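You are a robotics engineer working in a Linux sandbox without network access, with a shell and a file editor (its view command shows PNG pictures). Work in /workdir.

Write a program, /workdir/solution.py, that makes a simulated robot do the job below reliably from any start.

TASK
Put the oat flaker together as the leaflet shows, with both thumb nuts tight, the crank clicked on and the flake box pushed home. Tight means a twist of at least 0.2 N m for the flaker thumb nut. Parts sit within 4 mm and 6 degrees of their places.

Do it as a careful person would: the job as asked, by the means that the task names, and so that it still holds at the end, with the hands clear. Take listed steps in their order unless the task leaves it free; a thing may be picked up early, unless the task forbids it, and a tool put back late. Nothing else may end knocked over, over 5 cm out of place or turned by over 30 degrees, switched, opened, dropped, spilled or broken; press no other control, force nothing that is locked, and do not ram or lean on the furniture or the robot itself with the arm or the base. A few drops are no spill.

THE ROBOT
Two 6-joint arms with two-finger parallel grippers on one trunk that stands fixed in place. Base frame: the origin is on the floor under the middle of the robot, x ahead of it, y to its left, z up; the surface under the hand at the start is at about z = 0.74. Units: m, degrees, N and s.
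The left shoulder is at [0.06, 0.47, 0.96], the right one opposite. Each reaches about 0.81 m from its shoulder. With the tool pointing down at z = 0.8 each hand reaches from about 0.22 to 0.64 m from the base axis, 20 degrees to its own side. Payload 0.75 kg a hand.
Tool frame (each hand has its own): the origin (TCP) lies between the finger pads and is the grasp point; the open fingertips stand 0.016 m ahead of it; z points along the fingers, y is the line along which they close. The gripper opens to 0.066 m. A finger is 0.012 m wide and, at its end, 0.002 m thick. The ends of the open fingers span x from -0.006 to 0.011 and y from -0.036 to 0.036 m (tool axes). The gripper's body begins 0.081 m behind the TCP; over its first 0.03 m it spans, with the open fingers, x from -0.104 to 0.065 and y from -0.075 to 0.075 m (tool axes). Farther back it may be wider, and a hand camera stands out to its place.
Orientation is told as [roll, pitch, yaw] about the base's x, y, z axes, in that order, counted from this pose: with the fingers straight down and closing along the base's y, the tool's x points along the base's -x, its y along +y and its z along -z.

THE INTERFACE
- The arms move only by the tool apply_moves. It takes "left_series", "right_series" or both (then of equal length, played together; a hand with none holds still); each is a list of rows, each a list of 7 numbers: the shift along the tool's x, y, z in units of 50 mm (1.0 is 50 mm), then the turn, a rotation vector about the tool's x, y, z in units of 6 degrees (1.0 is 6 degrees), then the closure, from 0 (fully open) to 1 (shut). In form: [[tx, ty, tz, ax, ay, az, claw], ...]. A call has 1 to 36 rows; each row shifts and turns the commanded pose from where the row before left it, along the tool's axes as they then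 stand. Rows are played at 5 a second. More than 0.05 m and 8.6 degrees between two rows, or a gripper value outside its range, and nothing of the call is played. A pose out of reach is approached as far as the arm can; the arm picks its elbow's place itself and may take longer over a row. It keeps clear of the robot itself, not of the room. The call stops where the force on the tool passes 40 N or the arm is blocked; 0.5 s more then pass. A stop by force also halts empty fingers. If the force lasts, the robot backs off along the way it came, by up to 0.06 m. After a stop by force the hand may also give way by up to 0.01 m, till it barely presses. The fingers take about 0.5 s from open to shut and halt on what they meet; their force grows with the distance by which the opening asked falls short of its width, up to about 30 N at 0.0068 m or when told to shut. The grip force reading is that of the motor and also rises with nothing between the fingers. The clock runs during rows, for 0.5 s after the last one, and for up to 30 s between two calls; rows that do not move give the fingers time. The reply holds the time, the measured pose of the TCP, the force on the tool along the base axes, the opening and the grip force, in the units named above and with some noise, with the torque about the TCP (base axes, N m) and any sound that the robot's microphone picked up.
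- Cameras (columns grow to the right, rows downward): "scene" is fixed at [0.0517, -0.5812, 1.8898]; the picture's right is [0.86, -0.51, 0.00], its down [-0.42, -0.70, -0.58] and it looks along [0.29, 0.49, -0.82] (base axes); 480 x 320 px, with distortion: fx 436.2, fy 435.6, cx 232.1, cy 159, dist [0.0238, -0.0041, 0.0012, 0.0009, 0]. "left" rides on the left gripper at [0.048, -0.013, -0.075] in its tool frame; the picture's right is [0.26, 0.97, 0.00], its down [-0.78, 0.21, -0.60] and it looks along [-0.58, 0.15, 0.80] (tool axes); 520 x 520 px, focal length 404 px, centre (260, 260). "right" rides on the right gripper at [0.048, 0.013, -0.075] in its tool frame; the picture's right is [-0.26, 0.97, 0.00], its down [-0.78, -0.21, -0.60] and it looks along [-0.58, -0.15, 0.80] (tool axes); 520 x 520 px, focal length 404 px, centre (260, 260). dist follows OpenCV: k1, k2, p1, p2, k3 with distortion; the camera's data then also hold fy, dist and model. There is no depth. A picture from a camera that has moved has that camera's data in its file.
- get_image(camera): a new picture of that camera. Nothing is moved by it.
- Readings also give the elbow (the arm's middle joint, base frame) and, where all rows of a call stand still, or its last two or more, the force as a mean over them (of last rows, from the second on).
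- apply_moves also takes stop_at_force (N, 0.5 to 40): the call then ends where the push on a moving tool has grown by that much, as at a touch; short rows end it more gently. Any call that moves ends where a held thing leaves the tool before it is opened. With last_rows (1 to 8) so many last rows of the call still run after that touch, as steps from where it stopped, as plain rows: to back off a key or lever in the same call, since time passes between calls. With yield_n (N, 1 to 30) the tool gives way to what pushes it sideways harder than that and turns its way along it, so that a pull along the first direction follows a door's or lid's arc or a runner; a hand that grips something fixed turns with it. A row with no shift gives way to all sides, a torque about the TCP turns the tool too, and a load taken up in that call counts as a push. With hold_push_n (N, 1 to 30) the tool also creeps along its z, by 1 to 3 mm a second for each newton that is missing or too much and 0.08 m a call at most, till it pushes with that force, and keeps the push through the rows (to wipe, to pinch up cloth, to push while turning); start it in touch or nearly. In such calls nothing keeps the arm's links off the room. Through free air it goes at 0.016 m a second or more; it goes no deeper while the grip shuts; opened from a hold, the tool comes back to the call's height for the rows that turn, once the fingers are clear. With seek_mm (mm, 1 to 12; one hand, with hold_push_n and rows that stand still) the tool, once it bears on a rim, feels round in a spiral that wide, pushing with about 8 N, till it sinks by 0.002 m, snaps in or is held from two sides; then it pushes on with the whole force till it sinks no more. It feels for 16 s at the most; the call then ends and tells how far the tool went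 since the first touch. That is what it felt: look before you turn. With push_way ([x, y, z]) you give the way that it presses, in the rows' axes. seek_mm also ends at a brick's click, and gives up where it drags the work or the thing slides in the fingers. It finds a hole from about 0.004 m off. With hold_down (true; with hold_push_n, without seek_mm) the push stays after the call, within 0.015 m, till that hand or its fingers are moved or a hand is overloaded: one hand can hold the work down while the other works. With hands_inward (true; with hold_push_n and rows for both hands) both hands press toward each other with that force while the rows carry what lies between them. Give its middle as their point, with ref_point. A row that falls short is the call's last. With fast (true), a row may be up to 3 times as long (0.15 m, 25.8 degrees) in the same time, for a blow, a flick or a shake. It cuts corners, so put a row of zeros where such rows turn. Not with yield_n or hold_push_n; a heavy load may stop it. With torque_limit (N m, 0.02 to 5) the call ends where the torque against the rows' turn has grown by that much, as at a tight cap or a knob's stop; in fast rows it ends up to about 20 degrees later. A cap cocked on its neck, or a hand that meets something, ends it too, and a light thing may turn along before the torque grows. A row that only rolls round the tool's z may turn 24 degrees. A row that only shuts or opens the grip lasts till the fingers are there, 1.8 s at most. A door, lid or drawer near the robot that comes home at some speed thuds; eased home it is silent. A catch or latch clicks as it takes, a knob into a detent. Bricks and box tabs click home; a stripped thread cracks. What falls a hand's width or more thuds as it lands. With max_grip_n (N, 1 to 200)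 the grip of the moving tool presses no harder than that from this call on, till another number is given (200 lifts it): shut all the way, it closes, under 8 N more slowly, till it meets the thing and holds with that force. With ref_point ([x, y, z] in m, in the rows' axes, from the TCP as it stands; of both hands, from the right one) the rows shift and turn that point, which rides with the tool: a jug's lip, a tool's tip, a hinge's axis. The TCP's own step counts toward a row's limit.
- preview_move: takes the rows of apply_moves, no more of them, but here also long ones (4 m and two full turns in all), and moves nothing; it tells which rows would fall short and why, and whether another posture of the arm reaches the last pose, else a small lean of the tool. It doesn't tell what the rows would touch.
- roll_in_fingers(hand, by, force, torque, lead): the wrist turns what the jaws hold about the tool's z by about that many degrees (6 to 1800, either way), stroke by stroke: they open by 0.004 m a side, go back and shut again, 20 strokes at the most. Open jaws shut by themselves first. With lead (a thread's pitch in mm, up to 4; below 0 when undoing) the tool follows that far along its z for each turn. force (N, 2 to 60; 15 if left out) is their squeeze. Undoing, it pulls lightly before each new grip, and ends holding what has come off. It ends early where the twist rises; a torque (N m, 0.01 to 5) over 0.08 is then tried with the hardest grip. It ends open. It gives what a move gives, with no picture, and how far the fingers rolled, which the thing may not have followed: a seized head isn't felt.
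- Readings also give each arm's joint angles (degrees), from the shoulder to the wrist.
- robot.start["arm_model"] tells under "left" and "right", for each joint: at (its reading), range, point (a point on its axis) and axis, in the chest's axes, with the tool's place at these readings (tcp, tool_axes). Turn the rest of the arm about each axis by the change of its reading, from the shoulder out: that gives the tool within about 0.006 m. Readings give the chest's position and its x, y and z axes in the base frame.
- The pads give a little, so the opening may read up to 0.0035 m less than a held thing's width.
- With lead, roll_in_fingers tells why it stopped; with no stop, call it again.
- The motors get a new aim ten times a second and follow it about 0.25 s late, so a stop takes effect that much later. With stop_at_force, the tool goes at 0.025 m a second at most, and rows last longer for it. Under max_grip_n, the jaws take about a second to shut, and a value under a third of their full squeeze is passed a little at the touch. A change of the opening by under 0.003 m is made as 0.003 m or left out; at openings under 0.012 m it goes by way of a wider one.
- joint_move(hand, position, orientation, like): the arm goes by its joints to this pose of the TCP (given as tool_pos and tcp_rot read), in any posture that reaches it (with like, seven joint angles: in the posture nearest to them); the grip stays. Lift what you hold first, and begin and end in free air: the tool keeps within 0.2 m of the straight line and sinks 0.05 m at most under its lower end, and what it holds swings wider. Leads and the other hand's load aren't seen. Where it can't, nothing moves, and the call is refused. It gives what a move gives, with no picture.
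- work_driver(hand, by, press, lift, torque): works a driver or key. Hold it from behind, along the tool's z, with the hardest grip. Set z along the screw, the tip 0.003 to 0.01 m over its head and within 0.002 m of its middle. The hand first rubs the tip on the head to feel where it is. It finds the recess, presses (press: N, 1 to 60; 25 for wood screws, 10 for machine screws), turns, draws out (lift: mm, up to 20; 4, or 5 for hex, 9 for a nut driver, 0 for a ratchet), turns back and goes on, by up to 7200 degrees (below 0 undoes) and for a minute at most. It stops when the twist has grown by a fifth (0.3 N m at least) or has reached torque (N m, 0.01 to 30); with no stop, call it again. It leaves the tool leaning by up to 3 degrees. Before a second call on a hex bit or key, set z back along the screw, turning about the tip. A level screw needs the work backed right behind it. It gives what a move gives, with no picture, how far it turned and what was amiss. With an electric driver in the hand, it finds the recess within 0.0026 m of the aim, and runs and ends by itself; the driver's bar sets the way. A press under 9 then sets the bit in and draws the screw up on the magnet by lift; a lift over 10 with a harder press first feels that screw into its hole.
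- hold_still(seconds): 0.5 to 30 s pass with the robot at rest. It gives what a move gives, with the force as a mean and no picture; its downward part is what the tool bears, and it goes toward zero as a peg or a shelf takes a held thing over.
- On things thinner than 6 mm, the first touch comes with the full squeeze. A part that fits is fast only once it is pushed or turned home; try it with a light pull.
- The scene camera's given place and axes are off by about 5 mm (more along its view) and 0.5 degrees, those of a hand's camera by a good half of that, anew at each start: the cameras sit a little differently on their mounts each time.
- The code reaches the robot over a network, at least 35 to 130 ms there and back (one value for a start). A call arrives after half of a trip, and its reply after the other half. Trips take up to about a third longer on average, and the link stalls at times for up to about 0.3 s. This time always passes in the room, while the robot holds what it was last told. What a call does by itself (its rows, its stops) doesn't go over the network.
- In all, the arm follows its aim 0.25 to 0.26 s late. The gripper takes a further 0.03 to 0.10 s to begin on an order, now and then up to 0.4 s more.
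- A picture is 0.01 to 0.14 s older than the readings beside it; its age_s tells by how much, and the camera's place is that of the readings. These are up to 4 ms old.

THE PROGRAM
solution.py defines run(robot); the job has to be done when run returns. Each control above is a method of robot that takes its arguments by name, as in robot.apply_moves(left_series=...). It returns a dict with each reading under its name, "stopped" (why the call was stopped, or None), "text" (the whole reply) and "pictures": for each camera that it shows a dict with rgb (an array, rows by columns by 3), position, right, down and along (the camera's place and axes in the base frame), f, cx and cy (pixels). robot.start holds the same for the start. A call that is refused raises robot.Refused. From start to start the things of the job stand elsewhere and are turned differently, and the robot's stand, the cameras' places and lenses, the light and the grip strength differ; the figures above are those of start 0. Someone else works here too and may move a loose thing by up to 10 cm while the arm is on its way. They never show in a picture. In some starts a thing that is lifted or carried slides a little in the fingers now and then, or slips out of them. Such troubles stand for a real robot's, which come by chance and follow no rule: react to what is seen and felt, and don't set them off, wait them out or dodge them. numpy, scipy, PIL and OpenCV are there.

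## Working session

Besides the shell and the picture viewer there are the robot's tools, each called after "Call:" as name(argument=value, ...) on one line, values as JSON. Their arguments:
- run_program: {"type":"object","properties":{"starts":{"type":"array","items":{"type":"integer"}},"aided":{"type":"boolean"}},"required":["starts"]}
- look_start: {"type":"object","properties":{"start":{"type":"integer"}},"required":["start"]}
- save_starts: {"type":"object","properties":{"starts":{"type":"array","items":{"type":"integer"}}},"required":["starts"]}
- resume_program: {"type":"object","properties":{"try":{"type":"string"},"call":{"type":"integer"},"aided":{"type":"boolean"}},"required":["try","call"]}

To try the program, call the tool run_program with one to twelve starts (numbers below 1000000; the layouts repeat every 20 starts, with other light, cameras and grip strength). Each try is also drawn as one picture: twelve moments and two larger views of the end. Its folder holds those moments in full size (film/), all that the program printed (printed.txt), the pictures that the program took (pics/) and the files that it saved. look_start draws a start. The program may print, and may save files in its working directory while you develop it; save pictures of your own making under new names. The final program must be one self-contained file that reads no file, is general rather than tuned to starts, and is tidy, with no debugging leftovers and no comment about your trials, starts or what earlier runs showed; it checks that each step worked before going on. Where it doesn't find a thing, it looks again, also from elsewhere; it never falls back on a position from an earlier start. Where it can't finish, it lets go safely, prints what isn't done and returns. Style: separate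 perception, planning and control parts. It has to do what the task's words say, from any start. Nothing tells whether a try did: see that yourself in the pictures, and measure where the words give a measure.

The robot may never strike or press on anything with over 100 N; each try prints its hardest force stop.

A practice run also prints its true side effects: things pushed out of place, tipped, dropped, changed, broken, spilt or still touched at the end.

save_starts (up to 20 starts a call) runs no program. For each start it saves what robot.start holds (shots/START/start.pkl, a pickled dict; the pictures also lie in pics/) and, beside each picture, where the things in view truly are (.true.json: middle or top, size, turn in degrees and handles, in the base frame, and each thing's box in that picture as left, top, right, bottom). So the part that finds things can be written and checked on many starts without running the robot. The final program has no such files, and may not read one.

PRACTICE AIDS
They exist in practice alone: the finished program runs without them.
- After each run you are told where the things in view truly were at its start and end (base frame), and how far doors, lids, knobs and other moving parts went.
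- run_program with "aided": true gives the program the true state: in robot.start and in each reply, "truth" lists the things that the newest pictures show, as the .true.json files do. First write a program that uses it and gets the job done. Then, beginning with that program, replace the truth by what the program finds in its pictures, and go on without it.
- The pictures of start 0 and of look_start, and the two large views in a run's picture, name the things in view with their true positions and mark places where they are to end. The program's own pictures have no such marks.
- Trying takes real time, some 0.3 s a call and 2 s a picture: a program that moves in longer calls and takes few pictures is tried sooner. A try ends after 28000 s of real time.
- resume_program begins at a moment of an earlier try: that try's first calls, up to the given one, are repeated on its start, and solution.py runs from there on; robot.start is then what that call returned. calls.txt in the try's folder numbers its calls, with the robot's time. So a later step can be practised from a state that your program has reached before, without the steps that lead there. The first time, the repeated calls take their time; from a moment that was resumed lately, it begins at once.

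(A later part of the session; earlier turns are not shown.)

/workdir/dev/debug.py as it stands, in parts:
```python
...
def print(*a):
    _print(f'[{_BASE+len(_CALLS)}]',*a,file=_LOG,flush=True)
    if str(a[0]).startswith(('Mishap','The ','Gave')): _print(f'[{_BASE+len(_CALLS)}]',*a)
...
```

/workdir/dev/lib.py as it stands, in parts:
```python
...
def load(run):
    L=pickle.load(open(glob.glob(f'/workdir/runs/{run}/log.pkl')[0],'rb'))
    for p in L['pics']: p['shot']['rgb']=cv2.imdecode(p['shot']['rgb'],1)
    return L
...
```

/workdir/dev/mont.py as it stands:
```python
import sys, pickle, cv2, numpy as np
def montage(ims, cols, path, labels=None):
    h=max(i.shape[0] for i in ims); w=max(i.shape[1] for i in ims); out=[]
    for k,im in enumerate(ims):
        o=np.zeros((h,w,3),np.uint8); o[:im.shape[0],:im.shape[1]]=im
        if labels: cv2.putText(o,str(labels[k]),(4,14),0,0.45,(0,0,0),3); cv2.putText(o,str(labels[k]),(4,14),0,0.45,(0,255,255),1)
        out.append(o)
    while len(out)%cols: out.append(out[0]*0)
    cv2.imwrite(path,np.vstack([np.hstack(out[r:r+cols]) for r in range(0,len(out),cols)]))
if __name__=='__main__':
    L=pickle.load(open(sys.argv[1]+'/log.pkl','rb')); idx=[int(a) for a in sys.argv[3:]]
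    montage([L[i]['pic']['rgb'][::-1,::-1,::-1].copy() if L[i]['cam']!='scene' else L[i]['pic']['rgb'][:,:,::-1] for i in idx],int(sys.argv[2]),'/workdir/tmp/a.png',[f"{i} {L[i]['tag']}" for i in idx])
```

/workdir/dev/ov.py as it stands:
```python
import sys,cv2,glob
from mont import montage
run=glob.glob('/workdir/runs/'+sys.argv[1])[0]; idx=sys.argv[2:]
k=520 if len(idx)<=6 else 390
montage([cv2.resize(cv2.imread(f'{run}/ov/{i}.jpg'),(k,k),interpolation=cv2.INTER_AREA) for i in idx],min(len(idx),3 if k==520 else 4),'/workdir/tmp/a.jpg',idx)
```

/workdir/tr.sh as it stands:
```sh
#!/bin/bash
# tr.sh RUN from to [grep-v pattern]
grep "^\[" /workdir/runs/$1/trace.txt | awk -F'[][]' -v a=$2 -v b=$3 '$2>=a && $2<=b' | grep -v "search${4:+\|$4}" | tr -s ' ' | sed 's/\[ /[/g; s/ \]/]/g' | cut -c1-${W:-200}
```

```bash
cd /workdir && cat src/e_perception.py
```

```text
# ======================================================================================
# Perception
# ======================================================================================

# Material, share of a picture, and mean and spread of its tones, counted from the fingers' black.
PALETTE = [
    (BACKGROUND, 8, (-0.07, 0.22, 1.40), (0.020, 0.035, 0.35)),
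    (BACKGROUND, 8, (0.01, 0.26, 1.40), (0.016, 0.030, 0.35)),
    (BACKGROUND, 1, (0.00, 0.25, 1.00), (0.200, 0.300, 0.80)),
    (WOOD, 3, (0.06, 0.46, 1.05), (0.024, 0.065, 0.45)),
    (WALNUT, 2, (0.19, 0.23, 0.55), (0.035, 0.055, 0.40)),
    (GREEN, 3, (-0.23, 0.16, 0.43), (0.070, 0.040, 0.35)),
    (BRASS, 2, (-0.20, 1.10, 0.90), (0.080, 0.200, 0.35)),
    (BLACK, 2, (0.01, -0.02, 0.15), (0.025, 0.055, 0.28)),
    (STEEL, 2, (0.02, 0.12, 0.90), (0.020, 0.090, 0.35)),
]
TELLING = (WOOD, WALNUT, GREEN, BRASS, BLACK)
DIRECTIONS = 8
SEARCH_BORDER = 90
SHAPE_ERROR = 0.25 * MM

Outline = namedtuple("Outline", "points pixels normals weights sides")
Sighting = namedtuple("Sighting", "place firmness quality support")


def tones(rgb):
    """Redness (which shadows leave alone), yellowness and brightness."""
    red, green, blue = np.moveaxis(np.log(cv2.GaussianBlur(rgb.astype(np.float32), (0, 0), 1) + 8), -1, 0)
    return np.dstack([red - 1.47 * green + 0.47 * blue, 1.15 * green - blue, green])


def sample(image, pixels, how=cv2.INTER_LINEAR):
    return cv2.remap(image, pixels.astype(np.float32), None, how)


class Picture:
    """A hand camera's picture, prepared for matching shapes to it."""

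    def __init__(self, shot, camera, black, fingers=None):
        self.camera, self.fingers = camera, [fingers] if fingers else []
        self.shot, self.rgb, self.black = shot, shot["rgb"], black
        self.focal, self.centre = shot["f"], np.array([shot["cx"], shot["cy"]]) - 0.5
        self.size = np.array(self.rgb.shape[1::-1])
        self.hidden = self.silhouette(self.fingers)
        self.clear = 1.0 - cv2.dilate(self.hidden, np.ones((9, 9))).astype(np.float32)
        red, green, blue = np.moveaxis(cv2.GaussianBlur(self.rgb.astype(np.float32), (0, 0), 0.7), -1, 0)
        channels = np.dstack([(red + green + blue) / 3, 2 * (red - green), 1.5 * (green - blue)])
        self.slopes = cv2.Sobel(channels, -1, 1, 0) / 8, cv2.Sobel(channels, -1, 0, 1) / 8
        self.level = channels[..., 0] + 12

    @cached_property
    def likeness(self):
        """For each material, how likely each pixel is to show it."""
        colours = tones(self.rgb) - np.float32(self.black)
        odds = np.zeros((FINGER + 1, *self.level.shape), np.float32)
        for material, share, mean, deviation in PALETTE:
            scaled = (colours - np.float32(mean)) / np.float32(deviation)
            odds[material] += share / np.prod(deviation) * (1 + np.einsum("ijk,ijk->ij", scaled, scaled) / 5) ** -4
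        return odds / odds.sum(0)

    @cached_property
    def evidence(self):
        """Half-size maps for searching: edges by direction, then materials; zero where nothing shows."""
        maps = []
        for angle in np.arange(DIRECTIONS) * np.pi / DIRECTIONS:
            slope = cv2.addWeighted(self.slopes[0], np.cos(angle), self.slopes[1], np.sin(angle), 0)
            maps.append(np.sqrt(np.einsum("ijk,ijk->ij", slope, slope)) / self.level)
        edges = np.maximum(0, maps - 2 * np.roll(maps, DIRECTIONS // 2, axis=0)) ** 2
        maps = [cv2.dilate(edge / (edge + 0.04 ** 2), np.ones((4, 4))) - 0.3 for edge in edges]
        maps += list(self.likeness - 0.4)
        return np.pad([cv2.pyrDown(one * self.clear) for one in maps], [(0, 0)] + [(SEARCH_BORDER,) * 2] * 2)

    def pixels(self, points):
        local = carry(inverse(self.camera), points)
        return local[..., :2] / np.maximum(local[..., 2:], 0.003) * self.focal + self.centre

    def on_level(self, pixels, height):
        """The points at a given height that show at these pixels."""
        rays = np.insert((pixels - self.centre) / self.focal, 2, 1, axis=-1) @ self.camera[:3, :3].T
        return self.camera[:3, 3] + rays * (height - self.camera[2, 3]) / np.minimum(rays[..., 2:], -1e-3)

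    def silhouette(self, bodies):
        mask = np.zeros(self.rgb.shape[:2], np.uint8)
        for shape, place in bodies:
            for _, points in shape.recipe:
                points = carry(place, points * MM)
                if carry(inverse(self.camera), points)[:, 2].min() > 0.003:
                    cv2.fillConvexPoly(mask, cv2.convexHull(np.round(self.pixels(points)).astype(np.int32)), 1)
        return mask

    def outline(self, shape, place, others=(), spacing=4):
        """Points on those edges of a shape that should show, and the materials on both sides of each."""
        eye = self.camera[:3, 3]
        a, b, share = shape.edge_samples(carry(inverse(place), eye), spacing / self.focal)
        points = shape.corners[a] * share[:, None] + shape.corners[b] * (1 - share[:, None])
        rays = carry(place, points) - eye
        ranges = np.linalg.norm(rays, axis=1)
        across = np.cross(rays, (shape.corners[a] - shape.corners[b]) @ place[:3, :3].T)
        across /= np.linalg.norm(across, axis=1)[:, None]
        rays = np.vstack([rays / ranges[:, None] + across * side / self.focal for side in (-0.7, 0.7, 0)])
        depths, materials, facings = np.full(len(rays), 9.0), np.zeros(len(rays), int), np.zeros_like(rays)
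        for body, where in [(shape, place), *others]:
            distance, face = body.cast(carry(inverse(where), eye), rays @ where[:3, :3])
            nearer = distance < depths
            depths[nearer], materials[nearer] = distance[nearer], body.materials[face[nearer]]
            facings[nearer] = body.planes[face[nearer], :3] @ where[:3, :3].T
        depths, materials, facings = depths.reshape(3, -1), materials.reshape(3, -1), facings.reshape(3, -1, 3)
        weights = np.select([materials[0] != materials[1], (facings[0] * facings[1]).sum(1) < 0.9,
                             np.abs(depths[0] - depths[1]) > 0.004], [1.0, 0.6, 0.3], 0.0)
        normals = across @ self.camera[:3, :2]
        normals /= np.linalg.norm(normals, axis=1)[:, None]
        shows = (weights > 0) & (depths[2] > ranges - 0.3 * MM)
        return Outline(points[shows], self.pixels(carry(place, points[shows])), normals[shows], weights[shows],
                       materials[:2, shows].T)

    def usable(self, outline):
        """The part of an outline that lies in the picture and off the fingers' own edges."""
        inside = ((outline.pixels > 5) & (outline.pixels < self.size - 6)).all(1)
        column, row = np.round(outline.pixels[inside]).astype(int).T
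        rim = cv2.morphologyEx(self.hidden, cv2.MORPH_GRADIENT, np.ones((7, 7)))
        return Outline(*(field[inside][rim[row, column] == 0] for field in outline))

    def crossings(self, outline, reach):
        """Offsets (pixels) along each normal of an outline, and how much each looks like that edge."""
        steps = np.arange(-reach - 2.5, reach + 2.51, 0.5)
        normals = outline.normals[:, None].astype(np.float32)
        tangents = normals[..., ::-1] * np.float32((1, -1))
        lines = outline.pixels[:, None] + normals * steps[:, None]
        right, down = (sum(sample(slope, lines + tangents * aside, cv2.INTER_CUBIC) for aside in (-1.5, 0, 1.5)) / 3
                       for slope in self.slopes)
        across, along = (np.linalg.norm(right * way[..., :1] + down * way[..., 1:], axis=2)
                         for way in (normals, tangents))
        before, middle, after = across[:, 4:-6], across[:, 5:-5], across[:, 6:-4]
        contrast = (np.maximum(0, across - 2 * along) / (sample(self.level, lines) + 1))[:, 5:-5] ** 2
        strength = (middle > before) * (middle >= after) * contrast / (contrast + 0.025 ** 2)
        plain = ~np.isin(outline.sides, (STEEL, HOLE, FINGER)).any(1)
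        for material in np.intersect1d(outline.sides, TELLING):
            likeness = sample(self.likeness[material], lines)
            for side, seen in enumerate((likeness[:, :-10], likeness[:, 10:])):
                here, there = outline.sides[:, side] == material, outline.sides[:, 1 - side] == material
                strength[here] *= np.minimum(1, 0.25 + 1.5 * seen[here])
                strength[there & ~here & plain] *= np.minimum(1, 1.75 - 1.5 * seen[there & ~here & plain])
        return steps[5:-5] + np.clip((before - after) / (4 * (before + after - 2 * middle) - 1e-9), -1, 1), strength

    def sensitivity(self, points, normals, place):
        """How far points of a shape move along their normals (pixels) as its pose is nudged."""
        arms = points @ place[:3, :3].T
        local = carry(inverse(self.camera), arms + place[:3, 3])
        pull = np.c_[normals, -(normals * local[:, :2]).sum(1) / local[:, 2]] * self.focal / local[:, 2:]
        pull = pull @ self.camera[:3, :3].T
        return np.c_[pull, np.cross(arms, pull)]

    def slide(self, shape, place, prior, others, reach):
        """Slides a shape's outline over the picture; gives the best score and the pose that goes with it."""
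        outline = self.outline(shape, place, others, 6)
        radius = int(min(reach, SEARCH_BORDER - 2) / 2)
        direction = np.round(np.arctan2(*outline.normals.T[::-1]) / np.pi * DIRECTIONS).astype(int) % DIRECTIONS
        probes = [(direction, outline.pixels, outline.weights)]
        border = outline.sides[:, 0] != outline.sides[:, 1]
        for materials, way in zip(outline.sides.T, (-4, 4)):
            weights = np.isin(materials, TELLING) * 0.5 + (materials == STEEL) * 0.3
            probes += [(DIRECTIONS + materials, outline.pixels + way * outline.normals, weights * outline.weights),
                       (DIRECTIONS + materials, outline.pixels - way * outline.normals, -weights * border)]
        channels, pixels, weights = (np.concatenate(field) for field in zip(*probes))
        windows = sliding_window_view(self.evidence, (2 * radius + 1,) * 2, axis=(1, 2))
        corners = np.round(pixels / 2).astype(int) + SEARCH_BORDER - radius
        used = (weights != 0) & ((corners >= 0) & (corners < windows.shape[2:0:-1])).all(1)
        if not used.any():
            return 0.0, place
        scores = np.tensordot(np.float32(weights[used]), windows[channels[used], corners[used, 1], corners[used, 0]], 1)
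        row, column = np.unravel_index(scores.argmax(), scores.shape)
        motion = self.sensitivity(np.tile(outline.points.mean(0), (2, 1)), np.eye(2), place)[:, :3]
        shift = np.linalg.solve(motion.T @ motion + prior[:3, :3] / 100, motion.T @ [column - radius, row - radius] * 2)
        return scores.max(), shifted(place, shift)

    def fit(self, shape, place, guess, prior, others=(), widths=(4, 2.5, 1.5, 1), creases=True):
        """Draws a shape from a pose onto the picture's edges; the prior ties it to the guess."""
        for width in widths:
            outline = self.usable(self.outline(shape, place, [*others, *self.fingers]))
            if not creases:
                outline = Outline(*(field[outline.weights == 1] for field in outline))
            if len(outline.points) < 10:
                return Sighting(place, np.zeros((6, 6)), 0.0, 0.0)
            ranges = np.linalg.norm(carry(place, outline.points) - self.camera[:3, 3], axis=1)
            slack = np.hypot(width, SHAPE_ERROR * self.focal / np.maximum(ranges, 0.04))
            offsets, strengths = self.crossings(outline, np.ceil(3 * slack.max()))
            for _ in range(5):
                moved = ((self.pixels(carry(place, outline.points)) - outline.pixels) * outline.normals).sum(1)
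                gaps = offsets - moved[:, None]
                matches = strengths * np.exp(-0.5 * (gaps / slack[:, None]) ** 2)
                total = matches.sum(1) + 1e-9
                motion = self.sensitivity(outline.points, outline.normals, place)
                weighted = motion.T * outline.weights * total / (total + 0.15) / (2 * slack) ** 2
                pull = weighted @ ((matches * gaps).sum(1) / total) + prior @ difference(guess, place)
                place = nudged(place, np.linalg.solve(weighted @ motion + prior, pull))
        support = matches.max(1) @ outline.weights ** 2
        return Sighting(place, weighted @ motion, support / (outline.weights ** 2).sum(), support)

    def track(self, shape, guess, prior, others=()):
        """The best match of a shape near where it is thought to be."""
        doubt = np.sqrt(np.linalg.eigvalsh(np.linalg.inv(prior)[:3, :3]).max())
        reach = 2.5 * doubt * self.focal / np.linalg.norm(carry(guess, shape.middle) - self.camera[:3, 3])
        _, slid = self.slide(shape, guess, prior, others, reach)
        return max(self.fit(shape, guess, guess, prior, others, (2.5, 1.5, 1)),
                   self.fit(shape, slid, guess, prior, others, (5, 3.5, 2.5, 1.5, 1)), key=merit)

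    def patches(self, shape, height, allowed, count=5):
        """Points at the given height where a shape's colours stand out from what lies around."""
        materials = np.intersect1d(shape.materials, TELLING)
        weight = (self.likeness[materials if len(materials) else [STEEL, BLACK]].sum(0) * self.clear)[::4, ::4]
        grid = np.dstack(np.meshgrid(np.arange(0, self.size[0], 4), np.arange(0, self.size[1], 4)))
        points = self.on_level(grid, height)
        radius = shape.radius * self.focal / np.linalg.norm(self.on_level(self.centre, height) - self.camera[:3, 3])
        near, far = (cv2.GaussianBlur(weight, (0, 0), radius / part) for part in (10, 4))
        weight = (near - far) * allowed(points)
        found = []
        while len(found) < count and weight.max() > 0.03:
            found.append(points[np.unravel_index(weight.argmax(), weight.shape)])
            weight[np.linalg.norm(points - found[-1], axis=2) < 0.8 * shape.radius] = 0
        return found

    def search(self, shape, lies, prior, allowed, others=()):
        """Matches of a shape that lies in one of the given ways at an unknown spot, the best first."""
        found = []
        for spot in self.patches(shape, carry(lies[0], shape.middle)[2], allowed):
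            reach = 0.8 * shape.radius * self.focal / np.linalg.norm(spot - self.camera[:3, 3])
            guesses = [shifted(lie, (spot - carry(lie, shape.middle)) * (1, 1, 0)) for lie in lies]
            found += sorted((self.slide(shape, guess, prior, others, reach) for guess in guesses),
                            key=lambda match: -match[0])[:2]
        best = [place for score, place in sorted(found, key=lambda match: -match[0])[:6] if score > 0]
        return sorted((self.fit(shape, place, place, prior, others, (6, 4, 2.5, 1.5, 1)) for place in best),
                      key=merit, reverse=True)

    def shown_share(self, shape, place, others=()):
        """The share of a shape's edges that this picture should show."""
        shown = self.usable(self.outline(shape, place, [*others, *self.fingers]))
        return shown.weights.sum() / max(1, self.outline(shape, place).weights.sum())

    def convinces(self, kind, sighting, prior, others=()):
        """Whether a match is good, shows most of the part and beats the parts that look like it."""
        if sighting.quality < 0.45 or sighting.support < 0.35 * (self.outline(kind.shape, sighting.place).weights ** 2).sum():
            return False
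        rivals = [self.fit(shape, sighting.place @ flip, sighting.place @ flip, prior, others, (1.5, 1))
                  for shape, flip in kind.rivals]
        return all(merit(sighting) > merit(rival) + 1.5 for rival in rivals)


def merit(sighting):
    """Edge points that were found, less a share of those that were looked for."""
    return sighting.support * (1 - 0.3 / max(sighting.quality, 0.01))


def doubt_of(sighting):
    return np.linalg.inv(sighting.firmness + firmness(spread(100, 20)))


def joint_step(pairs, believed, prior):
    """How a part stands off its believed pose on a base, from sightings of the two by one or more cameras."""
    total, pull = prior.copy(), np.zeros(6)
    for part, base in pairs:
        reach = lever(part.place[:3, 3] - base.place[:3, 3])
        weight = np.linalg.inv(doubt_of(part) + reach @ doubt_of(base) @ reach.T + np.diag(spread(0.2, 0.2) ** 2))
        total += weight
        pull += weight @ difference(part.place, base.place @ believed)
        print('    cam', difference(part.place, base.place @ believed) / spread(1, 1), 'sd', np.round(np.sqrt(np.diag(np.linalg.inv(weight))) / spread(1, 1), 1))  #DBG
    return np.linalg.solve(total, pull)


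def camera_pose(shot):
    axes = Rotation.from_matrix(np.transpose([shot["right"], shot["down"], shot["along"]])).as_matrix()
    return pose(axes, shot["position"])


class Eye:
    """A hand camera: where it sits on the tool and how it renders black."""

    def __init__(self, shot, read_tool):
        self.given_mount = self.mount = inverse(read_tool) @ camera_pose(shot)
        self.black = None
        self.black = np.median(tones(shot["rgb"])[self.picture(shot, np.eye(4), FULL_GAP).hidden > 0], axis=0)

    def read_tool(self, shot):
        return camera_pose(shot) @ inverse(self.given_mount)

    def picture(self, shot, tool, gap):
        return Picture(shot, tool @ self.mount, self.black, (Shape(finger_solids(gap)), tool))

    def find_mount(self, shots, gap):
        """Finds the camera's true place on the tool from the fingers' edges in some pictures."""
        blades = Shape([(BLACK, points) for _, points in finger_solids(gap)[:2]])
        prior, errors = firmness(spread(3, 0.25)), []
        for shot in shots:
            picture = Picture(shot, self.given_mount, self.black)
            _, slid = picture.slide(blades, np.eye(4), prior, (), 40)
            found = picture.fit(blades, slid, np.eye(4), prior, widths=(10, 7, 5, 3, 2, 1.5, 1, 1), creases=False)
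            errors.append(difference(found.place, np.eye(4)))
        print('mount', np.round(np.median(errors, 0) / spread(1, 1), 2), np.round(np.std(errors, 0) / spread(1, 1), 2))  #DBG
        self.mount = inverse(nudged(np.eye(4), np.median(errors, axis=0))) @ self.given_mount


Reading = namedtuple("Reading", "arm joints camera sighting stand")
ARM_ERRORS = np.r_[np.radians((0.7, 1, 1, 3, 3, 3)), 0.01, 0.003, 0.002]


def calibrate(arms, readings, table_height):
    """The arms' true kinematics and the frame's pose at each of its stands, from sightings of the frame."""
    stands = {reading.stand: reading.sighting.place for reading in readings}
    weights = []
    for reading in readings:
        steadiness = firmness(spread(0.7, 0.15), pivot=reading.camera[:3, 3] - reading.sighting.place[:3, 3])
        doubt = doubt_of(reading.sighting) + np.linalg.inv(steadiness)
        weights.append(np.linalg.inv(np.linalg.cholesky(doubt)))

    def unpack(values):
        places = {stand: flat_pose(x, y, values[18], np.degrees(yaw))
                  for stand, (x, y, yaw) in zip(stands, values[19:].reshape(-1, 3))}
        return {arm: arm.read.corrected(errors) for arm, errors in zip(arms, values[:18].reshape(2, 9))}, places

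    def misses(values):
        chains, places = unpack(values)
        result = [values[:18] / np.tile(ARM_ERRORS, 2), [(values[18] - table_height) / 0.002]]
        for (arm, joints, camera, sighting, stand), weight in zip(readings, weights):
            seen = chains[arm].tool(joints) @ arm.eye.mount @ inverse(camera) @ sighting.place
            result.append(weight @ difference(seen, places[stand]))
        return np.concatenate(result)

    first = [(*place[:2, 3], np.radians(heading(place[:, 0]))) for place in stands.values()]
    solution = least_squares(misses, np.r_[np.zeros(18), table_height, np.ravel(first)], loss="soft_l1", f_scale=2)
    if len(readings) == 15: print('calib', np.round(solution.x[:18] / np.tile(np.r_[[np.radians(1)] * 6, [MM] * 3], 2), 1), np.round(solution.x[18:] * 1000), np.round(np.linalg.norm(solution.fun[19:].reshape(-1, 6), axis=1), 1))  #DBG
    return unpack(solution.x)


class TableMap:
    """Which cells of the table top are bare, by their colour in pictures from known places."""

    CELL, CORNER, CELLS = 0.004, np.array([0.1, -0.7]), (175, 350)

    def __init__(self, pictures, frame_shape, frame):
        cells = np.moveaxis(np.indices(self.CELLS), 0, -1) * self.CELL + self.CORNER
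        points = np.insert(cells, 2, frame[2, 3], axis=2)
        colours, seen = [], []
        for picture in pictures:
            pixels = picture.pixels(points)
            behind_frame = cv2.dilate(picture.silhouette([(frame_shape, frame)]), np.ones((9, 9)))
            colours.append(sample(cv2.GaussianBlur(tones(picture.rgb), (0, 0), 1.5), pixels) - picture.black)
            seen.append(sample(picture.clear * (1 - behind_frame), pixels) > 0.99)
        colours, seen = np.array(colours), np.array(seen)
        around = (np.abs(carry(inverse(frame), points)[..., :2]) < (0.11, 0.1)).all(2)
        alike = (np.abs(colours - np.median(colours[seen & around], axis=0)) < (0.045, 0.15, 1.3)).all(3)
        self.bare = cv2.medianBlur(np.uint8(2 * (alike & seen).sum(0) > seen.sum(0)), 5) > 0

    def is_bare(self, points):
        cells = np.clip(np.round((points[:, :2] - self.CORNER) / self.CELL).astype(int), 0, np.array(self.CELLS) - 1)
        return self.bare[tuple(cells.T)]
```

```bash
cd /workdir; W=160 ./tr.sh 030_start24 60 290 "cam\|held" | head -120
```

```text
[62] pic15 track frame q0.65 s409 at [425.7 14.9 740.6] -1.1 [-1.4 1.6 0.5 0.1 0.2 0.3]
[64] pic16 track frame q0.75 s428 at [428.8 14. 742.] -1.5 [2.4 -0.6 1.8 -0.2 -0.2 -0.3]
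[66] pic17 track frame q0.67 s403 at [427.8 14.6 740.4] -1.3 [0.6 0. 0.3 -0. -0. 0.1]
[69] pic18 track frame q0.72 s445 at [414.4 8.1 742.4] -0.3 [-12.9 -6.6 2.3 -0.3 0.9 1.1]
[71] pic19 track frame q0.69 s403 at [422.9 10.3 739.5] -1.7 [0. -0.7 -0.6 -0.1 -0. -0.1]
[73] pic20 track frame q0.70 s358 at [422.8 10.6 740.2] -1.7 [0.1 -0.1 0.1 0. 0.1 -0.]
[75] pic21 track frame q0.68 s416 at [422.8 12.1 739.5] -1.7 [-0.3 1.2 -0.5 0.1 -0.1 -0.]
[77] pic22 track frame q0.74 s369 at [421.5 12.2 739.8] -1.6 [-1.5 1.2 -0.1 0.1 0.2 0.1]
[79] pic23 track frame q0.72 s368 at [424.1 13. 740.4] -1.6 [0.5 1.4 0.8 0.1 -0. 0.]
[79] calib [-0.3 0.3 0.1 1.9 -2. -1.6 -1.8 -1.4 -0.3 0.2 0.5 0.1 -0.8 -1.3 1.5 1.8 1.4 0.8] [740. 532. 33. 2. 423. 11. -29.] [0.8 0.8 1.3 1.2 1.7 1. 1.2 2.2 0.5
[79] CHECKPOINT fit short roller
[81] loose [('long roller', [542, -151, 758]), ('crank', [463, -133, 752]), ('short roller', [607, -149, 757]), ('thumb nut', [391, -245, 743]), ('thumb nut', [
[83] pic25 track short roller q0.66 s55 at [607.7 -148.8 757.2] -178.0 [0.4 0.2 0.1 0. -0. 0.4]
[83] pic25 track long roller q0.75 s81 at [543.5 -150.2 756.8] 1.8 [1. 0.8 -0.7 0. 0. 0.4]
[83] pic25 track thumb nut q0.00 s0 at [391.1 -245.2 743.] 7.6 [0. 0. 0. 0. 0. 0.]
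[83] pic25 track thumb nut q0.00 s0 at [445.9 -243.5 743.2] 6.1 [0. 0. 0. 0. 0. 0.]
[83] pic25 track crank q0.55 s44 at [463.1 -132.5 752.2] 1.3 [0.2 0.7 0.1 -0. 0. -0.1]
[83] loose [('long roller', [543, -150, 757]), ('short roller', [608, -149, 757]), ('crank', [463, -133, 753])]
[83] cheapest 35
[83] plan short roller bend 1 pick z [0.16 0.26 -0.95] x-85 m6 put z [0.18 0.25 -0.95] x-89 m12 room [5.3, 30.0]
[87] pic26 track short roller q0.80 s82 at [607.2 -148.1 755.7] -178.2 [-0.5 0.7 -1.6 -0.2 -0. -0.1]
[89] pic27 track short roller q0.81 s103 at [607. -148.1 755.3] -178.2 [-0.2 0.1 -0.4 -0.1 0. -0.]
[93] at grip [0.01 0.52 0.33 -0.31 -0.15 -0.04]
[96] pic28 track short roller q0.77 s125 at [605.1 -151.1 790.9] -178.5 [0. -1.2 -0.6 -0.4 0.3 -0.4]
[96] CHECKPOINT holding
[99] >> apply_moves stopped in row 5 (right hand): the arm was blocked; the commanded pose is now the measured one
[101] >> apply_moves stopped in row 12 (right hand): the arm was blocked; the commanded pose is now the measured one
[102] >> apply_moves stopped in row 5 (right hand): the force on the tool passed its limit at 40 N (the readings are from after the stop); the commanded pose is
[103] pic29 track short roller q0.45 s53 at [481.8 -16.4 842.6] 177.0 [0.6 0.5 -3.2 5.7 -0.2 0.4]
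[103] pic29 track frame q0.58 s140 at [419.6 12.1 738.1] -2.9 [-3.5 1. -1.4 1. -0.2 -1.2]
[104] pic30 track frame q0.67 s320 at [420.4 7.3 740.3] -3.3 [-2.6 -3.8 0.7 0.1 0.2 -1.7]
[104] pic30 track short roller q0.36 s6 at [479.4 -21.9 845.2] 175.3 [0.6 0.2 2.2 0.1 -0. -0.1]
[104] gauged [48. -24.1 13.5 2.6 0.6 0.] [-2. -1.2 -6.2]
[106] pic31 track short roller q0.40 s57 at [465.1 -3. 887.9] 178.0 [2.1 0.6 -8.9 9.2 -0.4 2.]
[106] pic31 track frame q0.61 s69 at [418.6 8.7 739.4] -3.5 [-0.9 -3.1 1.5 -0.2 0.2 -0.5]
[107] pic32 track frame q0.66 s328 at [419.6 6.8 740.4] -4.0 [0.1 -5.1 2.6 -0.4 0.3 -1.]
[107] pic32 track short roller q0.07 s4 at [466. -7.6 890.1] 177.1 [0.4 0.4 -0.3 0.1 -0. 0.]
[107] gauged [30.8 -9.7 58.3 10.3 -1.9 1.3] [10.4 2.8 -3.8]
[111] lined up [-1.1 1.7 55.4 1.6 -0.7 0.4] [-0.9 -1.8 -3.1]
[112] advance [-6.3 -5.5 33. -1.1 0.8 -0.1] [3.8 8.1 -1.9]
[113] advance [-3.4 4.2 34.8 0.8 -0.2 0.5] [-2.4 -0.4 0.1]
[116] pic33 track short roller q0.47 s63 at [430.6 17.8 852.9] 180.0 [0.7 0. -3.1 7.8 -0.3 1.3]
[116] sought [-4.8 8.9 23.1 9.3 -0.6 3.1] [-3.1 -4.9 -1.6]
[117] advance [-13.8 -9.3 23.6 2.2 -1.5 1.7] [7.7 11.1 4.8]
[118] >> apply_moves right hand out of reach, approached as far as the arm can: row 2, 3, 4, 5 (row 2: joint 2 at its end (1 is at the shoulder); short by 0.0 m
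[120] pic34 track short roller q0.33 s48 at [420.2 2.9 853.3] 179.8 [0.3 2.2 0.2 4.2 -0.4 1.5]
[120] pic34 track frame q0.45 s80 at [409.9 1.2 739.] -1.4 [-9.4 -9.2 0.7 -0.1 0.1 1.7]
[121] pic35 track frame q0.64 s294 at [411.5 -0.5 740.3] -1.6 [-7.7 -10.9 2.1 -0.3 0.3 1.5]
[121] pic35 track short roller q0.16 s7 at [413.2 -7.8 856.4] -178.7 [-0.1 -0.5 1. 0.1 0. 0.]
[121] gauged [-6.2 2.4 23.1 6.6 -1.6 1.8] [0.8 1.4 1.1]
[123] pic36 track short roller q0.32 s54 at [417.6 -2. 864.5] 179.4 [0.2 5.6 -3. 8.2 0.1 -0.1]
[123] pic36 track frame q0.67 s152 at [407.4 2.8 739.6] 1.1 [-3.5 1.6 0.9 0.1 0.1 3.]
[124] pic37 track frame q0.65 s299 at [408.4 0.2 740.3] 0.9 [-2.5 -1. 1.7 -0.1 0.3 2.8]
[124] pic37 track short roller q0.07 s4 at [416.9 0. 863.7] -178.0 [0.9 2.5 -2.5 -0.3 0. -0.2]
[124] gauged [-5.5 -4.2 33.4 13.8 -0.2 -1.1] [9.8 13. -6.9]
[126] pic38 track short roller q0.13 s24 at [393.5 -32.4 885.8] -179.4 [-0.2 1.7 3.3 0.2 -0.9 -0.9]
[126] pic38 track frame q0.03 s10 at [406.8 1.3 739.3] -0.3 [-2. -0.6 -0.2 -0.2 0.4 -0.9]
[127] pic39 track frame q0.10 s50 at [411.7 7. 725.9] 3.2 [2.9 5.1 -13.6 1. 0.1 2.7]
[127] pic39 track short roller q0.01 s0 at [398.4 -32.5 868.7] -175.8 [-0.2 -0.2 0.4 0. 0. 0.]
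[127] Mishap: the short roller could not be seen at the frame.
[131] >> apply_moves right hand out of reach, approached as far as the arm can: row 7 (row 7: joint 2 at its end (1 is at the shoulder); short by 0.004 m and 0.
[143] pic40 track frame q0.70 s414 at [388.5 -17.1 739.3] 4.8 [-34.6 -28.2 -0.2 -0. -0.1 6.4]
[143] pic40 track frame q0.70 s414 at [388.5 -17.1 739.3] 4.8 [-34.6 -28.2 -0.2 -0. -0.1 6.4]
[145] pic41 track frame q0.67 s449 at [387.6 -16.3 739.8] 4.8 [-0.6 0.8 0.2 0.1 -0.1 0.]
[145] pic41 track short roller q0.32 s23 at [397.8 -16.8 830.6] 5.7 [-5.2 -1.6 -0.7 1.3 0.2 0.9]
[145] pic41 track short roller q0.32 s23 at [397.8 -16.8 830.6] 5.7 [-5.2 -1.6 -0.7 1.3 0.2 0.9]
[145] pic41 track short roller q0.28 s32 at [400.1 -19.1 881.3] 6.8 [-2.8 -3.8 5. 2.2 -1. 2.1]
[147] pic42 track frame q0.69 s444 at [388.2 -17.9 739.4] 4.7 [-0. -0.8 -0.1 -0.1 -0. -0.]
[147] pic42 track short roller q0.62 s49 at [400. -16.4 829.7] 4.9 [-3.7 0. -1.2 -0.1 0.1 0.2]
[147] pic42 track short roller q0.62 s49 at [400. -16.4 829.7] 4.9 [-3.7 0. -1.2 -0.1 0.1 0.2]
[147] pic42 track short roller q0.34 s36 at [406.9 -14.1 868.7] 7.2 [3.2 2.2 -7.3 2.7 0.6 2.4]
[147] inspect short roller 40 [-3.4 0.3 -1.5 -0.2 -0. 0.1] [0. 0. 0. 0. 0. 0.]
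[147] cheapest 4
[147] plan short roller bend 1 pick z [0. -0. -1.] x95 m10 put z [0.09 0.01 -1.] x95 m13 room [5.6, 30.0]
[151] pic43 track short roller q0.38 s36 at [410.8 -11.8 829.9] 4.0 [10.5 3.9 0.4 -0. -0. -0.8]
[153] pic44 track short roller q0.24 s26 at [412.4 -11. 830.7] 4.9 [1.5 0.8 0.8 -0. -0. 0.9]
[153] Mishap: the short roller is no longer where it was.
[163] pic45 track frame q0.74 s374 at [388.6 -16.6 739.6] 4.8 [0.3 0.5 0.1 0. -0.1 -0.]
[163] pic45 track frame q0.74 s374 at [388.6 -16.6 739.6] 4.8 [0.3 0.5 0.1 0. -0.1 -0.]
[165] pic46 track frame q0.68 s453 at [387.7 -16.5 739.5] 4.8 [-0.7 0.2 -0. 0.1 -0.1 0.]
[165] pic46 track short roller q0.41 s26 at [399.7 -18.9 828.8] 4.0 [-3.4 -3.5 -2.3 1.9 0.2 -0.7]
[165] pic46 track short roller q0.41 s26 at [399.7 -18.9 828.8] 4.0 [-3.4 -3.5 -2.3 1.9 0.2 -0.7]
[165] pic46 track short roller q0.33 s37 at [400.9 -18.9 881.] 6.9 [-2.1 -3.5 5. 2.3 -0.2 2.1]
[165] inspect short roller 0 [-3.4 -3.1 -2.6 1.9 0.1 -0.7] [0. 0. 0. 0. 0. 0.]
[167] pic47 track frame q0.70 s444 at [388.1 -17.8 739.5] 4.8 [-0.3 -1.1 -0.1 -0.1 -0.1 -0.]
[167] pic47 track short roller q0.58 s43 at [400.6 -16.1 829.4] 4.9 [-2.9 0.2 -1.6 -0.2 0.1 0.2]
[167] pic47 track short roller q0.58 s43 at [400.6 -16.1 829.4] 4.9 [-2.9 0.2 -1.6 -0.2 0.1 0.2]
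[167] pic47 track short roller q0.35 s37 at [405.8 -13.6 870.9] 6.6 [2.4 2.6 -5.1 4.4 1.7 1.8]
[167] inspect short roller 40 [-2.8 0.4 -1.7 -0.2 -0. 0.1] [0. 0. 0. 0. 0. 0.]
[169] pic48 track frame q0.68 s437 at [387.9 -16.5 739.8] 4.7 [-0.5 0.2 0.2 0.1 -0.1 -0.]
[169] pic48 track short roller q0.30 s22 at [400.1 -16.8 828.3] 5.6 [-3.2 -1.4 -2.9 4.1 0.4 0.8]
[171] pic49 track frame q0.66 s408 at [388.1 -17.7 739.9] 4.7 [-0.3 -1.1 0.3 -0.1 -0.1 -0.]
[171] pic49 track short roller q0.48 s37 at [400.4 -15.6 829.8] 4.8 [-3.2 0.6 -1.6 -0.8 0.2 0.1]
[171] inspect short roller 40 [-3. 0.9 -1.7 -0.7 -0. 0.1] [0. 0. 0. 0. 0. 0.]
[171] CHECKPOINT fit long roller
[173] pic50 track long roller q0.65 s61 at [537.6 -162.6 756.5] 4.7 [-5.8 -12.4 -0.3 0. 0. 2.9]
[173] pic50 track thumb nut q0.13 s5 at [394.3 -254.4 743.3] 7.0 [3.3 -9.2 0.3 0. 0. -0.6]
[173] pic50 track thumb nut q0.90 s40 at [446.1 -259.2 744.6] 6.1 [0.3 -15.7 1.4 0. 0. -0.]
[173] pic50 track crank q0.77 s85 at [457. -149.5 752.6] 4.9 [-6.2 -16.8 -0.6 -0. -0. 3.4]
[173] loose [('crank', [457, -150, 753]), ('long roller', [538, -163, 756]), ('thumb nut', [446, -259, 745]), ('thumb nut', [392, -264, 744])]
[175] pic51 track long roller q0.66 s68 at [537.1 -162.2 756.6] 4.8 [-0.6 0.4 0.2 -0. -0. 0.1]
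[175] pic51 track thumb nut q0.77 s33 at [446.1 -259.5 745.1] 5.5 [-0.1 -0.2 0.6 -0. -0. -0.6]
[175] pic51 track thumb nut q0.75 s11 at [391.4 -264. 743.8] 5.6 [-0.5 0.2 0. -0. 0. 0.4]
[175] pic51 track crank q0.68 s84 at [456.6 -148.5 751.8] 4.8 [-0.4 1. -0.7 -0. -0.1 -0.1]
[175] loose [('crank', [457, -149, 752]), ('long roller', [537, -162, 757]), ('thumb nut', [446, -260, 744])]
[175] cheapest 37
[175] plan long roller bend 1 pick z [-0. 0. -1.] x-85 m11 put z [0.7 0.06 -0.71] x-85 m29 room [5.7, 2.9]
[179] pic52 track long roller q0.82 s116 at [536.5 -162. 757.1] 5.2 [-0.6 0.3 0.4 0.3 0. 0.4]
[181] pic53 track long roller q0.80 s138 at [536.3 -161.9 756.3] 5.2 [-0.2 0. -0.8 0.3 0. -0.]
[185] at grip [5.55 2.29 19.75 0.65 -1.4 -0.34]
[186] Mishap: the long roller is not in the fingers.
[197] pic54 track flaker q0.65 s376 at [388.7 -16.9 739.7] 4.7 [0.3 -0.2 0.1 0. -0.2 -0.]
[197] pic54 track flaker q0.65 s376 at [388.7 -16.9 739.7] 4.7 [0.3 -0.2 0.1 0. -0.2 -0.]
[199] pic55 track flaker q0.61 s391 at [388.3 -15.9 739.6] 4.8 [-0. 1.1 0. 0.2 -0.1 0.1]
[199] pic55 track long roller q0.14 s9 at [372.3 -20.1 831.6] 2.7 [-0.2 -2.6 0.6 3.4 0.3 -2.1]
[199] pic55 track long roller q0.14 s9 at [372.3 -20.1 831.6] 2.7 [-0.2 -2.6 0.6 3.4 0.3 -2.1]
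[199] pic55 track long roller q0.14 s16 at [372.3 -10.3 876.2] 3.9 [-0.2 7.3 0.2 -4. -0.7 -0.9]
[201] pic56 track flaker q0.62 s416 at [388.2 -17.4 740.] 4.7 [-0.2 -0.5 0.5 -0.1 -0.2 0.]
[201] pic56 track long roller q0.19 s12 at [369.5 -15.8 828.8] 0.0 [-2.9 2.8 -2.7 1.2 0. -4.7]
[201] pic56 track long roller q0.19 s12 at [369.5 -15.8 828.8] 0.0 [-2.9 2.8 -2.7 1.2 0. -4.7]
```

```bash
cd /workdir && cat dev/calls.py; python dev/calls.py 030_start24 right 93 103; python dev/calls.py 030_start24 left 96 100; ls runs/030_start24/film; cat src/d_chain.py
```

```text
from lib import *
L=load(sys.argv[1]); s=sys.argv[2]; base=int(open(f'/workdir/runs/{sys.argv[1]}/trace.txt').readline().split(']')[0][1:]); base=base-1 if 'resume' in open(f'/workdir/runs/{sys.argv[1]}/trace.txt').read(400) else 0
for i,(n,kw,r) in enumerate(L['calls']):
    if int(sys.argv[3])<=i+1+base<=int(sys.argv[4]) and s+'_tool_pos' in r: print(i+1+base,n[:5],len(kw.get(s+'_series',[])),r['t'],np.round(np.array(r[s+'_tool_pos'])*1000,1),r[s+'_ft_force'],r[s+'_moment'],r[s+'_finger_gap'],r[s+'_gripper_force'])
93 apply 2 136.4 [ 601.1 -138.   769.7] [-5.4, -3.3, -0.1] [0.01, 0.0, -0.02] 0.0519 0.0
94 apply 1 138.0 [ 601.2 -138.2  769.6] [-0.7, -0.9, 1.7] [-0.18, 0.03, 0.0] 0.0293 28.1
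95 apply 9 140.5 [ 599.1 -141.4  805.4] [0.8, 0.6, -5.0] [0.1, -0.03, -0.05] 0.0293 28.0
97 apply 0 144.6 [ 599.8 -140.8  808.1] [1.8, 0.7, -5.3] [0.12, -0.06, -0.01] 0.0293 27.5
98 apply 0 146.2 [ 600.1 -140.9  809.1] [1.2, 1.8, -6.0] [0.09, -0.03, 0.0] 0.0293 28.1
99 apply 9 147.9 [ 578.8 -152.2  815.3] [2.5, 1.4, -2.5] [-0.05, 0.01, 0.0] 0.0293 28.5
100 joint 0 148.7 [ 576.6 -153.6  807.5] [-0.4, 0.9, -2.0] [0.11, -0.01, 0.03] 0.0293 27.8
101 apply 13 151.6 [495.9  -3.3 876.6] [-2.2, -3.3, -3.1] [0.01, 0.03, -0.02] 0.0294 28.1
102 apply 6 153.1 [476.1  -8.3 859.1] [-2.0, -1.2, -6.2] [0.1, -0.27, -0.07] 0.0295 27.5
97 apply 16 144.6 [277.8 152.2 953.4] [0.6, 0.4, 1.6] [0.07, 0.02, 0.02] 0.0659 0.0
98 apply 5 146.2 [280.6 151.5 898. ] [0.0, -0.7, 1.6] [0.05, 0.04, 0.04] 0.0659 0.1
99 apply 0 147.9 [279.9 151.8 897.6] [0.0, -0.3, -0.9] [0.02, -0.01, -0.01] 0.0659 0.1
100 joint 0 148.7 [280.8 152.3 897.8] [1.2, -0.5, 0.1] [-0.01, 0.0, 0.03] 0.0659 0.0
00_0s.png
01_54s.png
02_121s.png
03_201s.png
04_317s.png
05_495s.png
06_765s.png
07_953s.png
08_1178s.png
09_1452s.png
10_1880s.png
11_2255s.png
# ======================================================================================
# Kinematics
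# ======================================================================================

class Chain:
    """An arm of waist, shoulder, elbow and a roll-pitch-roll wrist. Angles are in radians."""

    MOVING = [0, 1, 3, 4, 5, 6]
    AXES = (EZ, EY, EY, EX, EY, EX)
    TOOL_AXES = np.array([-EZ, EY, EX]).T

    def __init__(self, model, chest):
        self.offsets = np.zeros(6)
        self.shoulder, elbow, wrist, tcp = np.array([*model["point"][1::2], model["tcp"]]) + chest
        self.lengths = np.linalg.norm([elbow - self.shoulder, wrist - elbow, tcp - wrist], axis=1)
        axes = Rotation.from_matrix(np.transpose(model["tool_axes"])).as_matrix()
        outward = unit((wrist - self.shoulder) * (1, 1, 0))
        upper, lower = (np.arctan2(-link[2], link @ outward) for link in (elbow - self.shoulder, wrist - elbow))
        joints = self.with_wrist(np.radians(heading(outward)), upper, lower - upper, axes, np.sign(model["at"][5]))
        self.signs = np.sign((self.jacobian(joints, tcp)[3:].T * np.array(model["axis"])[self.MOVING]).sum(1))
        self.modelled = joints
        self.zero = joints - self.signs * np.radians(model["at"])[self.MOVING]
        self.low, self.high = np.sort([self.from_readings(ends) for ends in np.transpose(model["range"])], axis=0)

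    def corrected(self, errors):
        """The same arm with six joint offsets and a shift of its base."""
        chain = copy.copy(self)
        chain.offsets, chain.shoulder = errors[:6], self.shoulder + errors[6:]
        return chain

    def from_readings(self, degrees):
        return self.zero + self.signs * np.radians(degrees)[self.MOVING]

    def to_readings(self, joints):
        return np.insert(np.degrees((joints - self.zero) * self.signs), 2, 0.0).tolist()

    def links(self, joints):
        """The frame that follows each joint, and last the tool's."""
        rotation, position, frames = np.eye(3), self.shoulder, []
        upper_arm, forearm, hand = self.lengths
        for axis, angle, length in zip(self.AXES, joints + self.offsets, (0, upper_arm, forearm, 0, 0, hand)):
            rotation = rotation @ turn(axis * angle)
            frames.append(pose(rotation, position))
            position = position + rotation[:, 0] * length
        return frames + [pose(rotation @ self.TOOL_AXES, position)]

    def tool(self, joints):
        return self.links(joints)[-1]

    def jacobian(self, joints, point):
        frames = np.array(self.links(joints)[:6])
        axes = np.einsum("nij,nj->ni", frames[:, :3, :3], self.AXES)
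        return np.c_[np.cross(axes, point - frames[:, :3, 3]), axes].T

    def solve(self, tool, bend=1):
        """Joints for a tool pose, with the wrist bent down (1) or up (-1); None if out of reach."""
        upper_arm, forearm, hand = self.lengths
        x, y, z = tool[:3, 3] - hand * tool[:3, 2] - self.shoulder
        cosine = (x * x + y * y + z * z - upper_arm ** 2 - forearm ** 2) / (2 * upper_arm * forearm)
        if abs(cosine) >= 1:
            return None
        waist, elbow = np.arctan2(y, x), np.arccos(cosine)
        shoulder = np.arctan2(-z, np.hypot(x, y)) - np.arctan2(forearm * np.sin(elbow), upper_arm + forearm * cosine)
        return self.with_wrist(waist, shoulder, elbow, tool, bend) - self.offsets

    def with_wrist(self, waist, shoulder, elbow, tool, bend):
        wrist = (turn(EZ * waist) @ turn(EY * (shoulder + elbow))).T @ tool[:3, :3] @ self.TOOL_AXES.T
        return np.array([waist, shoulder, elbow, np.arctan2(bend * wrist[1, 0], -bend * wrist[2, 0]),
                         bend * np.arccos(np.clip(wrist[0, 0], -1, 1)),
                         np.arctan2(bend * wrist[0, 1], bend * wrist[0, 2])])

    def drawn_in(self, tool, elbow=22):
        """The pose, moved level toward the shoulder as far as it takes to keep the elbow bent by so many degrees."""
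        upper_arm, forearm, hand = self.lengths
        x, y, z = tool[:3, 3] - hand * tool[:3, 2] - self.shoulder
        room = upper_arm ** 2 + forearm ** 2 + 2 * upper_arm * forearm * np.cos(np.radians(elbow)) - z * z
        return shifted(tool, np.array([x, y, 0]) * min(0.0, np.sqrt(max(room, 0.01)) / np.hypot(x, y) - 1))

    def polished(self, joints, tool):
        """Coarsely read joints, made to agree with a finely read tool pose."""
        weights = 1 / spread(0.1, 0.03)
        motion = self.jacobian(joints, tool[:3, 3]) * weights[:, None]
        miss = difference(tool, self.tool(joints)) * weights
        return joints + np.linalg.solve(motion.T @ motion + np.eye(6) / np.radians(1) ** 2, motion.T @ miss)

    def margin(self, joints):
        """Degrees left before a joint's stop, a straight elbow or a straight wrist."""
        if joints is None:
            return -np.inf
        room = np.degrees(np.minimum(joints - self.low, self.high - joints)).min()
        return min(room, (np.degrees(joints[2]) - 20) / 2, np.degrees(abs(joints[4])) - 10)
```

```bash
cd /workdir/dev && cat lib.py | head -40; cat > t9.py <<'E'
from lib import *
L=load('030_start24')
print(L['start']['arm_model']['right']['range'])
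for i in range(93,103):
    n,kw,r=L['calls'][i]
    if n=='get_image': continue
    print(i+1,n,r['right_joint angles'],r['right_elbow'],r['right_tcp_rot'],'| L',r['left_joint angles'],r['left_tcp_rot'])
    if i+1 in (99,):
        for row in kw['right_series']: print('    ',np.round(row,2))
        print(r['text'])
E
python t9.py; python ov.py 030_start24 28 29 30 31
```

```text
import os; os.environ['OPENBLAS_NUM_THREADS']='1'
import sys,pickle,json,time,glob
for _f in sorted(glob.glob('/workdir/src/*.py')): exec(compile(open(_f).read(),_f,'exec'))
from mont import montage
np.set_printoptions(precision=2,suppress=True,linewidth=200)
def overlay(pic,items,k=1.0):
    im=cv2.resize((255*(pic.rgb[:,:,::-1]/255.)**.75).astype('uint8'),None,fx=k,fy=k,interpolation=cv2.INTER_CUBIC if k>1 else cv2.INTER_AREA)
    for i,(sh,T) in enumerate(items):
        S=pic.usable(pic.outline(sh,T,items[:i]+items[i+1:]+pic.fingers,4/k))
        for u,w in zip(S.pixels,S.weights): cv2.circle(im,tuple(np.round(((u+.5)*k-.5)*16).astype(int)),10,(0,0,255) if w==1 else (255,0,0),-1,cv2.LINE_AA,4)
    return im[::-1,::-1].copy()
def load(run):
    L=pickle.load(open(glob.glob(f'/workdir/runs/{run}/log.pkl')[0],'rb'))
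    for p in L['pics']: p['shot']['rgb']=cv2.imdecode(p['shot']['rgb'],1)
    return L
def read_tool(r,s): return pose(Rotation.from_euler("xyz", r[s+"_tcp_rot"], degrees=True).as_matrix() @ TOOL_DOWN,r[s+'_tool_pos'])
def picture(p): return Picture(p['shot'],p['tool']@p['mount'],p['black'],(Shape(finger_solids(p['gap'])),p['tool']))
def commanded(L,s):
    C=None
    for i,(n,kw,r) in enumerate(L['calls']):
        if n=='joint_move' and kw['hand']==s: C=pose(Rotation.from_euler("xyz",kw['orientation'],degrees=True).as_matrix()@TOOL_DOWN,kw['position'])
        elif n=='apply_moves' and s+'_series' in kw and C is not None:
            for row in kw[s+'_series']: C=C@pose(turn(np.radians(row[3:6])*6),np.array(row[:3])*.05)
        else: continue
        yield i+1,C,r
        if r['stopped']: C=read_tool(r,s)
def fits(run,name,kind='track'):
    L=load(run)
    for n,p in enumerate(L['pics']):
        for f in p['fits']:
            if f['name']==name and f['kind']==kind and f['result'] and f['result'][3]>0: yield n,p,f,[(Shape(r),T) for r,T in f['others']]
[[-175.0, 175.0], [-104.0, 70.0], [0.0, 0.0], [2.0, 178.0], [-175.0, 175.0], [-105.0, 126.0], [-175.0, 175.0]]
94 apply_moves [28.7, 63.2, 0.0, 42.5, 10.2, 59.7, -69.8] [0.3182, -0.328, 1.0422] [-10.1, -14.2, 95.8] | L [10.2, -16.1, 0.0, 118.2, 1.6, 78.3, 8.6] [-1.5, 0.5, -1.2]
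95 apply_moves [28.6, 60.0, 0.0, 41.7, 9.8, 64.7, -69.3] [0.3142, -0.3308, 1.058] [-9.1, -13.8, 95.8] | L [10.2, -16.1, 0.0, 118.2, 1.6, 78.3, 8.6] [-1.5, 0.5, -1.2]
97 apply_moves [28.6, 59.9, 0.0, 41.6, 9.8, 64.8, -69.3] [0.314, -0.3319, 1.059] [-9.4, -13.8, 95.8] | L [57.5, -8.7, 0.0, 127.6, -7.7, 28.1, 13.4] [-0.8, -33.3, -49.5]
98 apply_moves [28.6, 59.8, 0.0, 41.5, 9.8, 64.8, -69.3] [0.314, -0.3319, 1.059] [-9.5, -13.9, 95.8] | L [57.4, -1.5, 0.0, 132.4, -14.6, 16.6, 20.4] [-0.1, -33.3, -49.7]
99 apply_moves [28.6, 59.0, 0.0, 41.1, 9.3, 73.0, -67.9] [0.3131, -0.332, 1.064] [-2.8, -11.1, 94.5] | L [57.4, -1.5, 0.0, 132.4, -13.8, 16.6, 19.7] [-0.3, -33.1, -49.7]
     [ 0.02  0.14 -0.25 -0.25  0.11  0.02  1.  ]
     [-0.1  -0.02 -0.52 -0.    0.   -0.    1.  ]
     [-0.16 -0.1  -0.63  0.15 -0.07 -0.03  1.  ]
     [-0.1  -0.02 -0.53 -0.    0.   -0.01  1.  ]
     [-0.1  -0.02 -0.53 -0.    0.   -0.01  1.  ]
     [-0.06 -0.01 -0.31 -0.    0.   -0.01  1.  ]
     [-0.03 -0.   -0.16 -0.   -0.   -0.    1.  ]
     [-0.01 -0.   -0.05  0.    0.   -0.    1.  ]
     [0. 0. 0. 0. 0. 0. 1.]
t: 147.9
left_tool_pos: [0.2799, 0.1518, 0.8976]
left_tcp_rot: [-0.3, -33.1, -49.7]
left_ft_force: [0.0, -0.3, -0.9]
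left_moment: [0.02, -0.01, -0.01]
left_finger_gap: 0.0659
left_gripper_force: 0.1
left_joint angles: [57.4, -1.5, 0.0, 132.4, -13.8, 16.6, 19.7]
left_elbow: [0.0879, 0.4261, 1.261]
right_tool_pos: [0.5788, -0.1522, 0.8153]
right_tcp_rot: [-2.8, -11.1, 94.5]
right_ft_force: [2.5, 1.4, -2.5]
right_moment: [-0.05, 0.01, 0.0]
right_finger_gap: 0.0293
right_gripper_force: 28.5
right_joint angles: [28.6, 59.0, 0.0, 41.1, 9.3, 73.0, -67.9]
right_elbow: [0.3131, -0.332, 1.064]
right joints allow a turn about the tool's z of: [240.0, -100.0]
chest position: [-0.0, 0.0001, 0.96]
chest axes: [[1.0, 0.0, -0.0001], [0.0, 1.0, 0.0], [0.0001, 0.0, 1.0]]
stops so far: 1
stopped in row 5 (right hand): the arm was blocked; the commanded pose is now the measured one
100 joint_move [28.6, 59.6, 0.0, 41.3, 9.3, 73.1, -67.9] [0.3138, -0.3321, 1.0601] [-2.0, -10.7, 94.4] | L [57.4, -1.5, 0.0, 132.5, -14.8, 16.6, 20.6] [0.0, -33.3, -49.7]
101 apply_moves [45.9, 58.4, 0.0, 31.0, 3.4, 75.6, -46.8] [0.26, -0.2639, 1.0659] [-8.7, -12.8, 93.2] | L [57.4, -1.5, 0.0, 132.5, -14.7, 16.6, 20.3] [0.1, -33.2, -49.9]
102 apply_moves [47.7, 52.1, 0.0, 46.5, 0.9, 66.4, -42.3] [0.244, -0.268, 1.097] [-9.5, -11.7, 90.7] | L [57.3, -1.5, 0.0, 132.5, -14.7, 16.6, 20.3] [0.1, -33.2, -49.9]
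```

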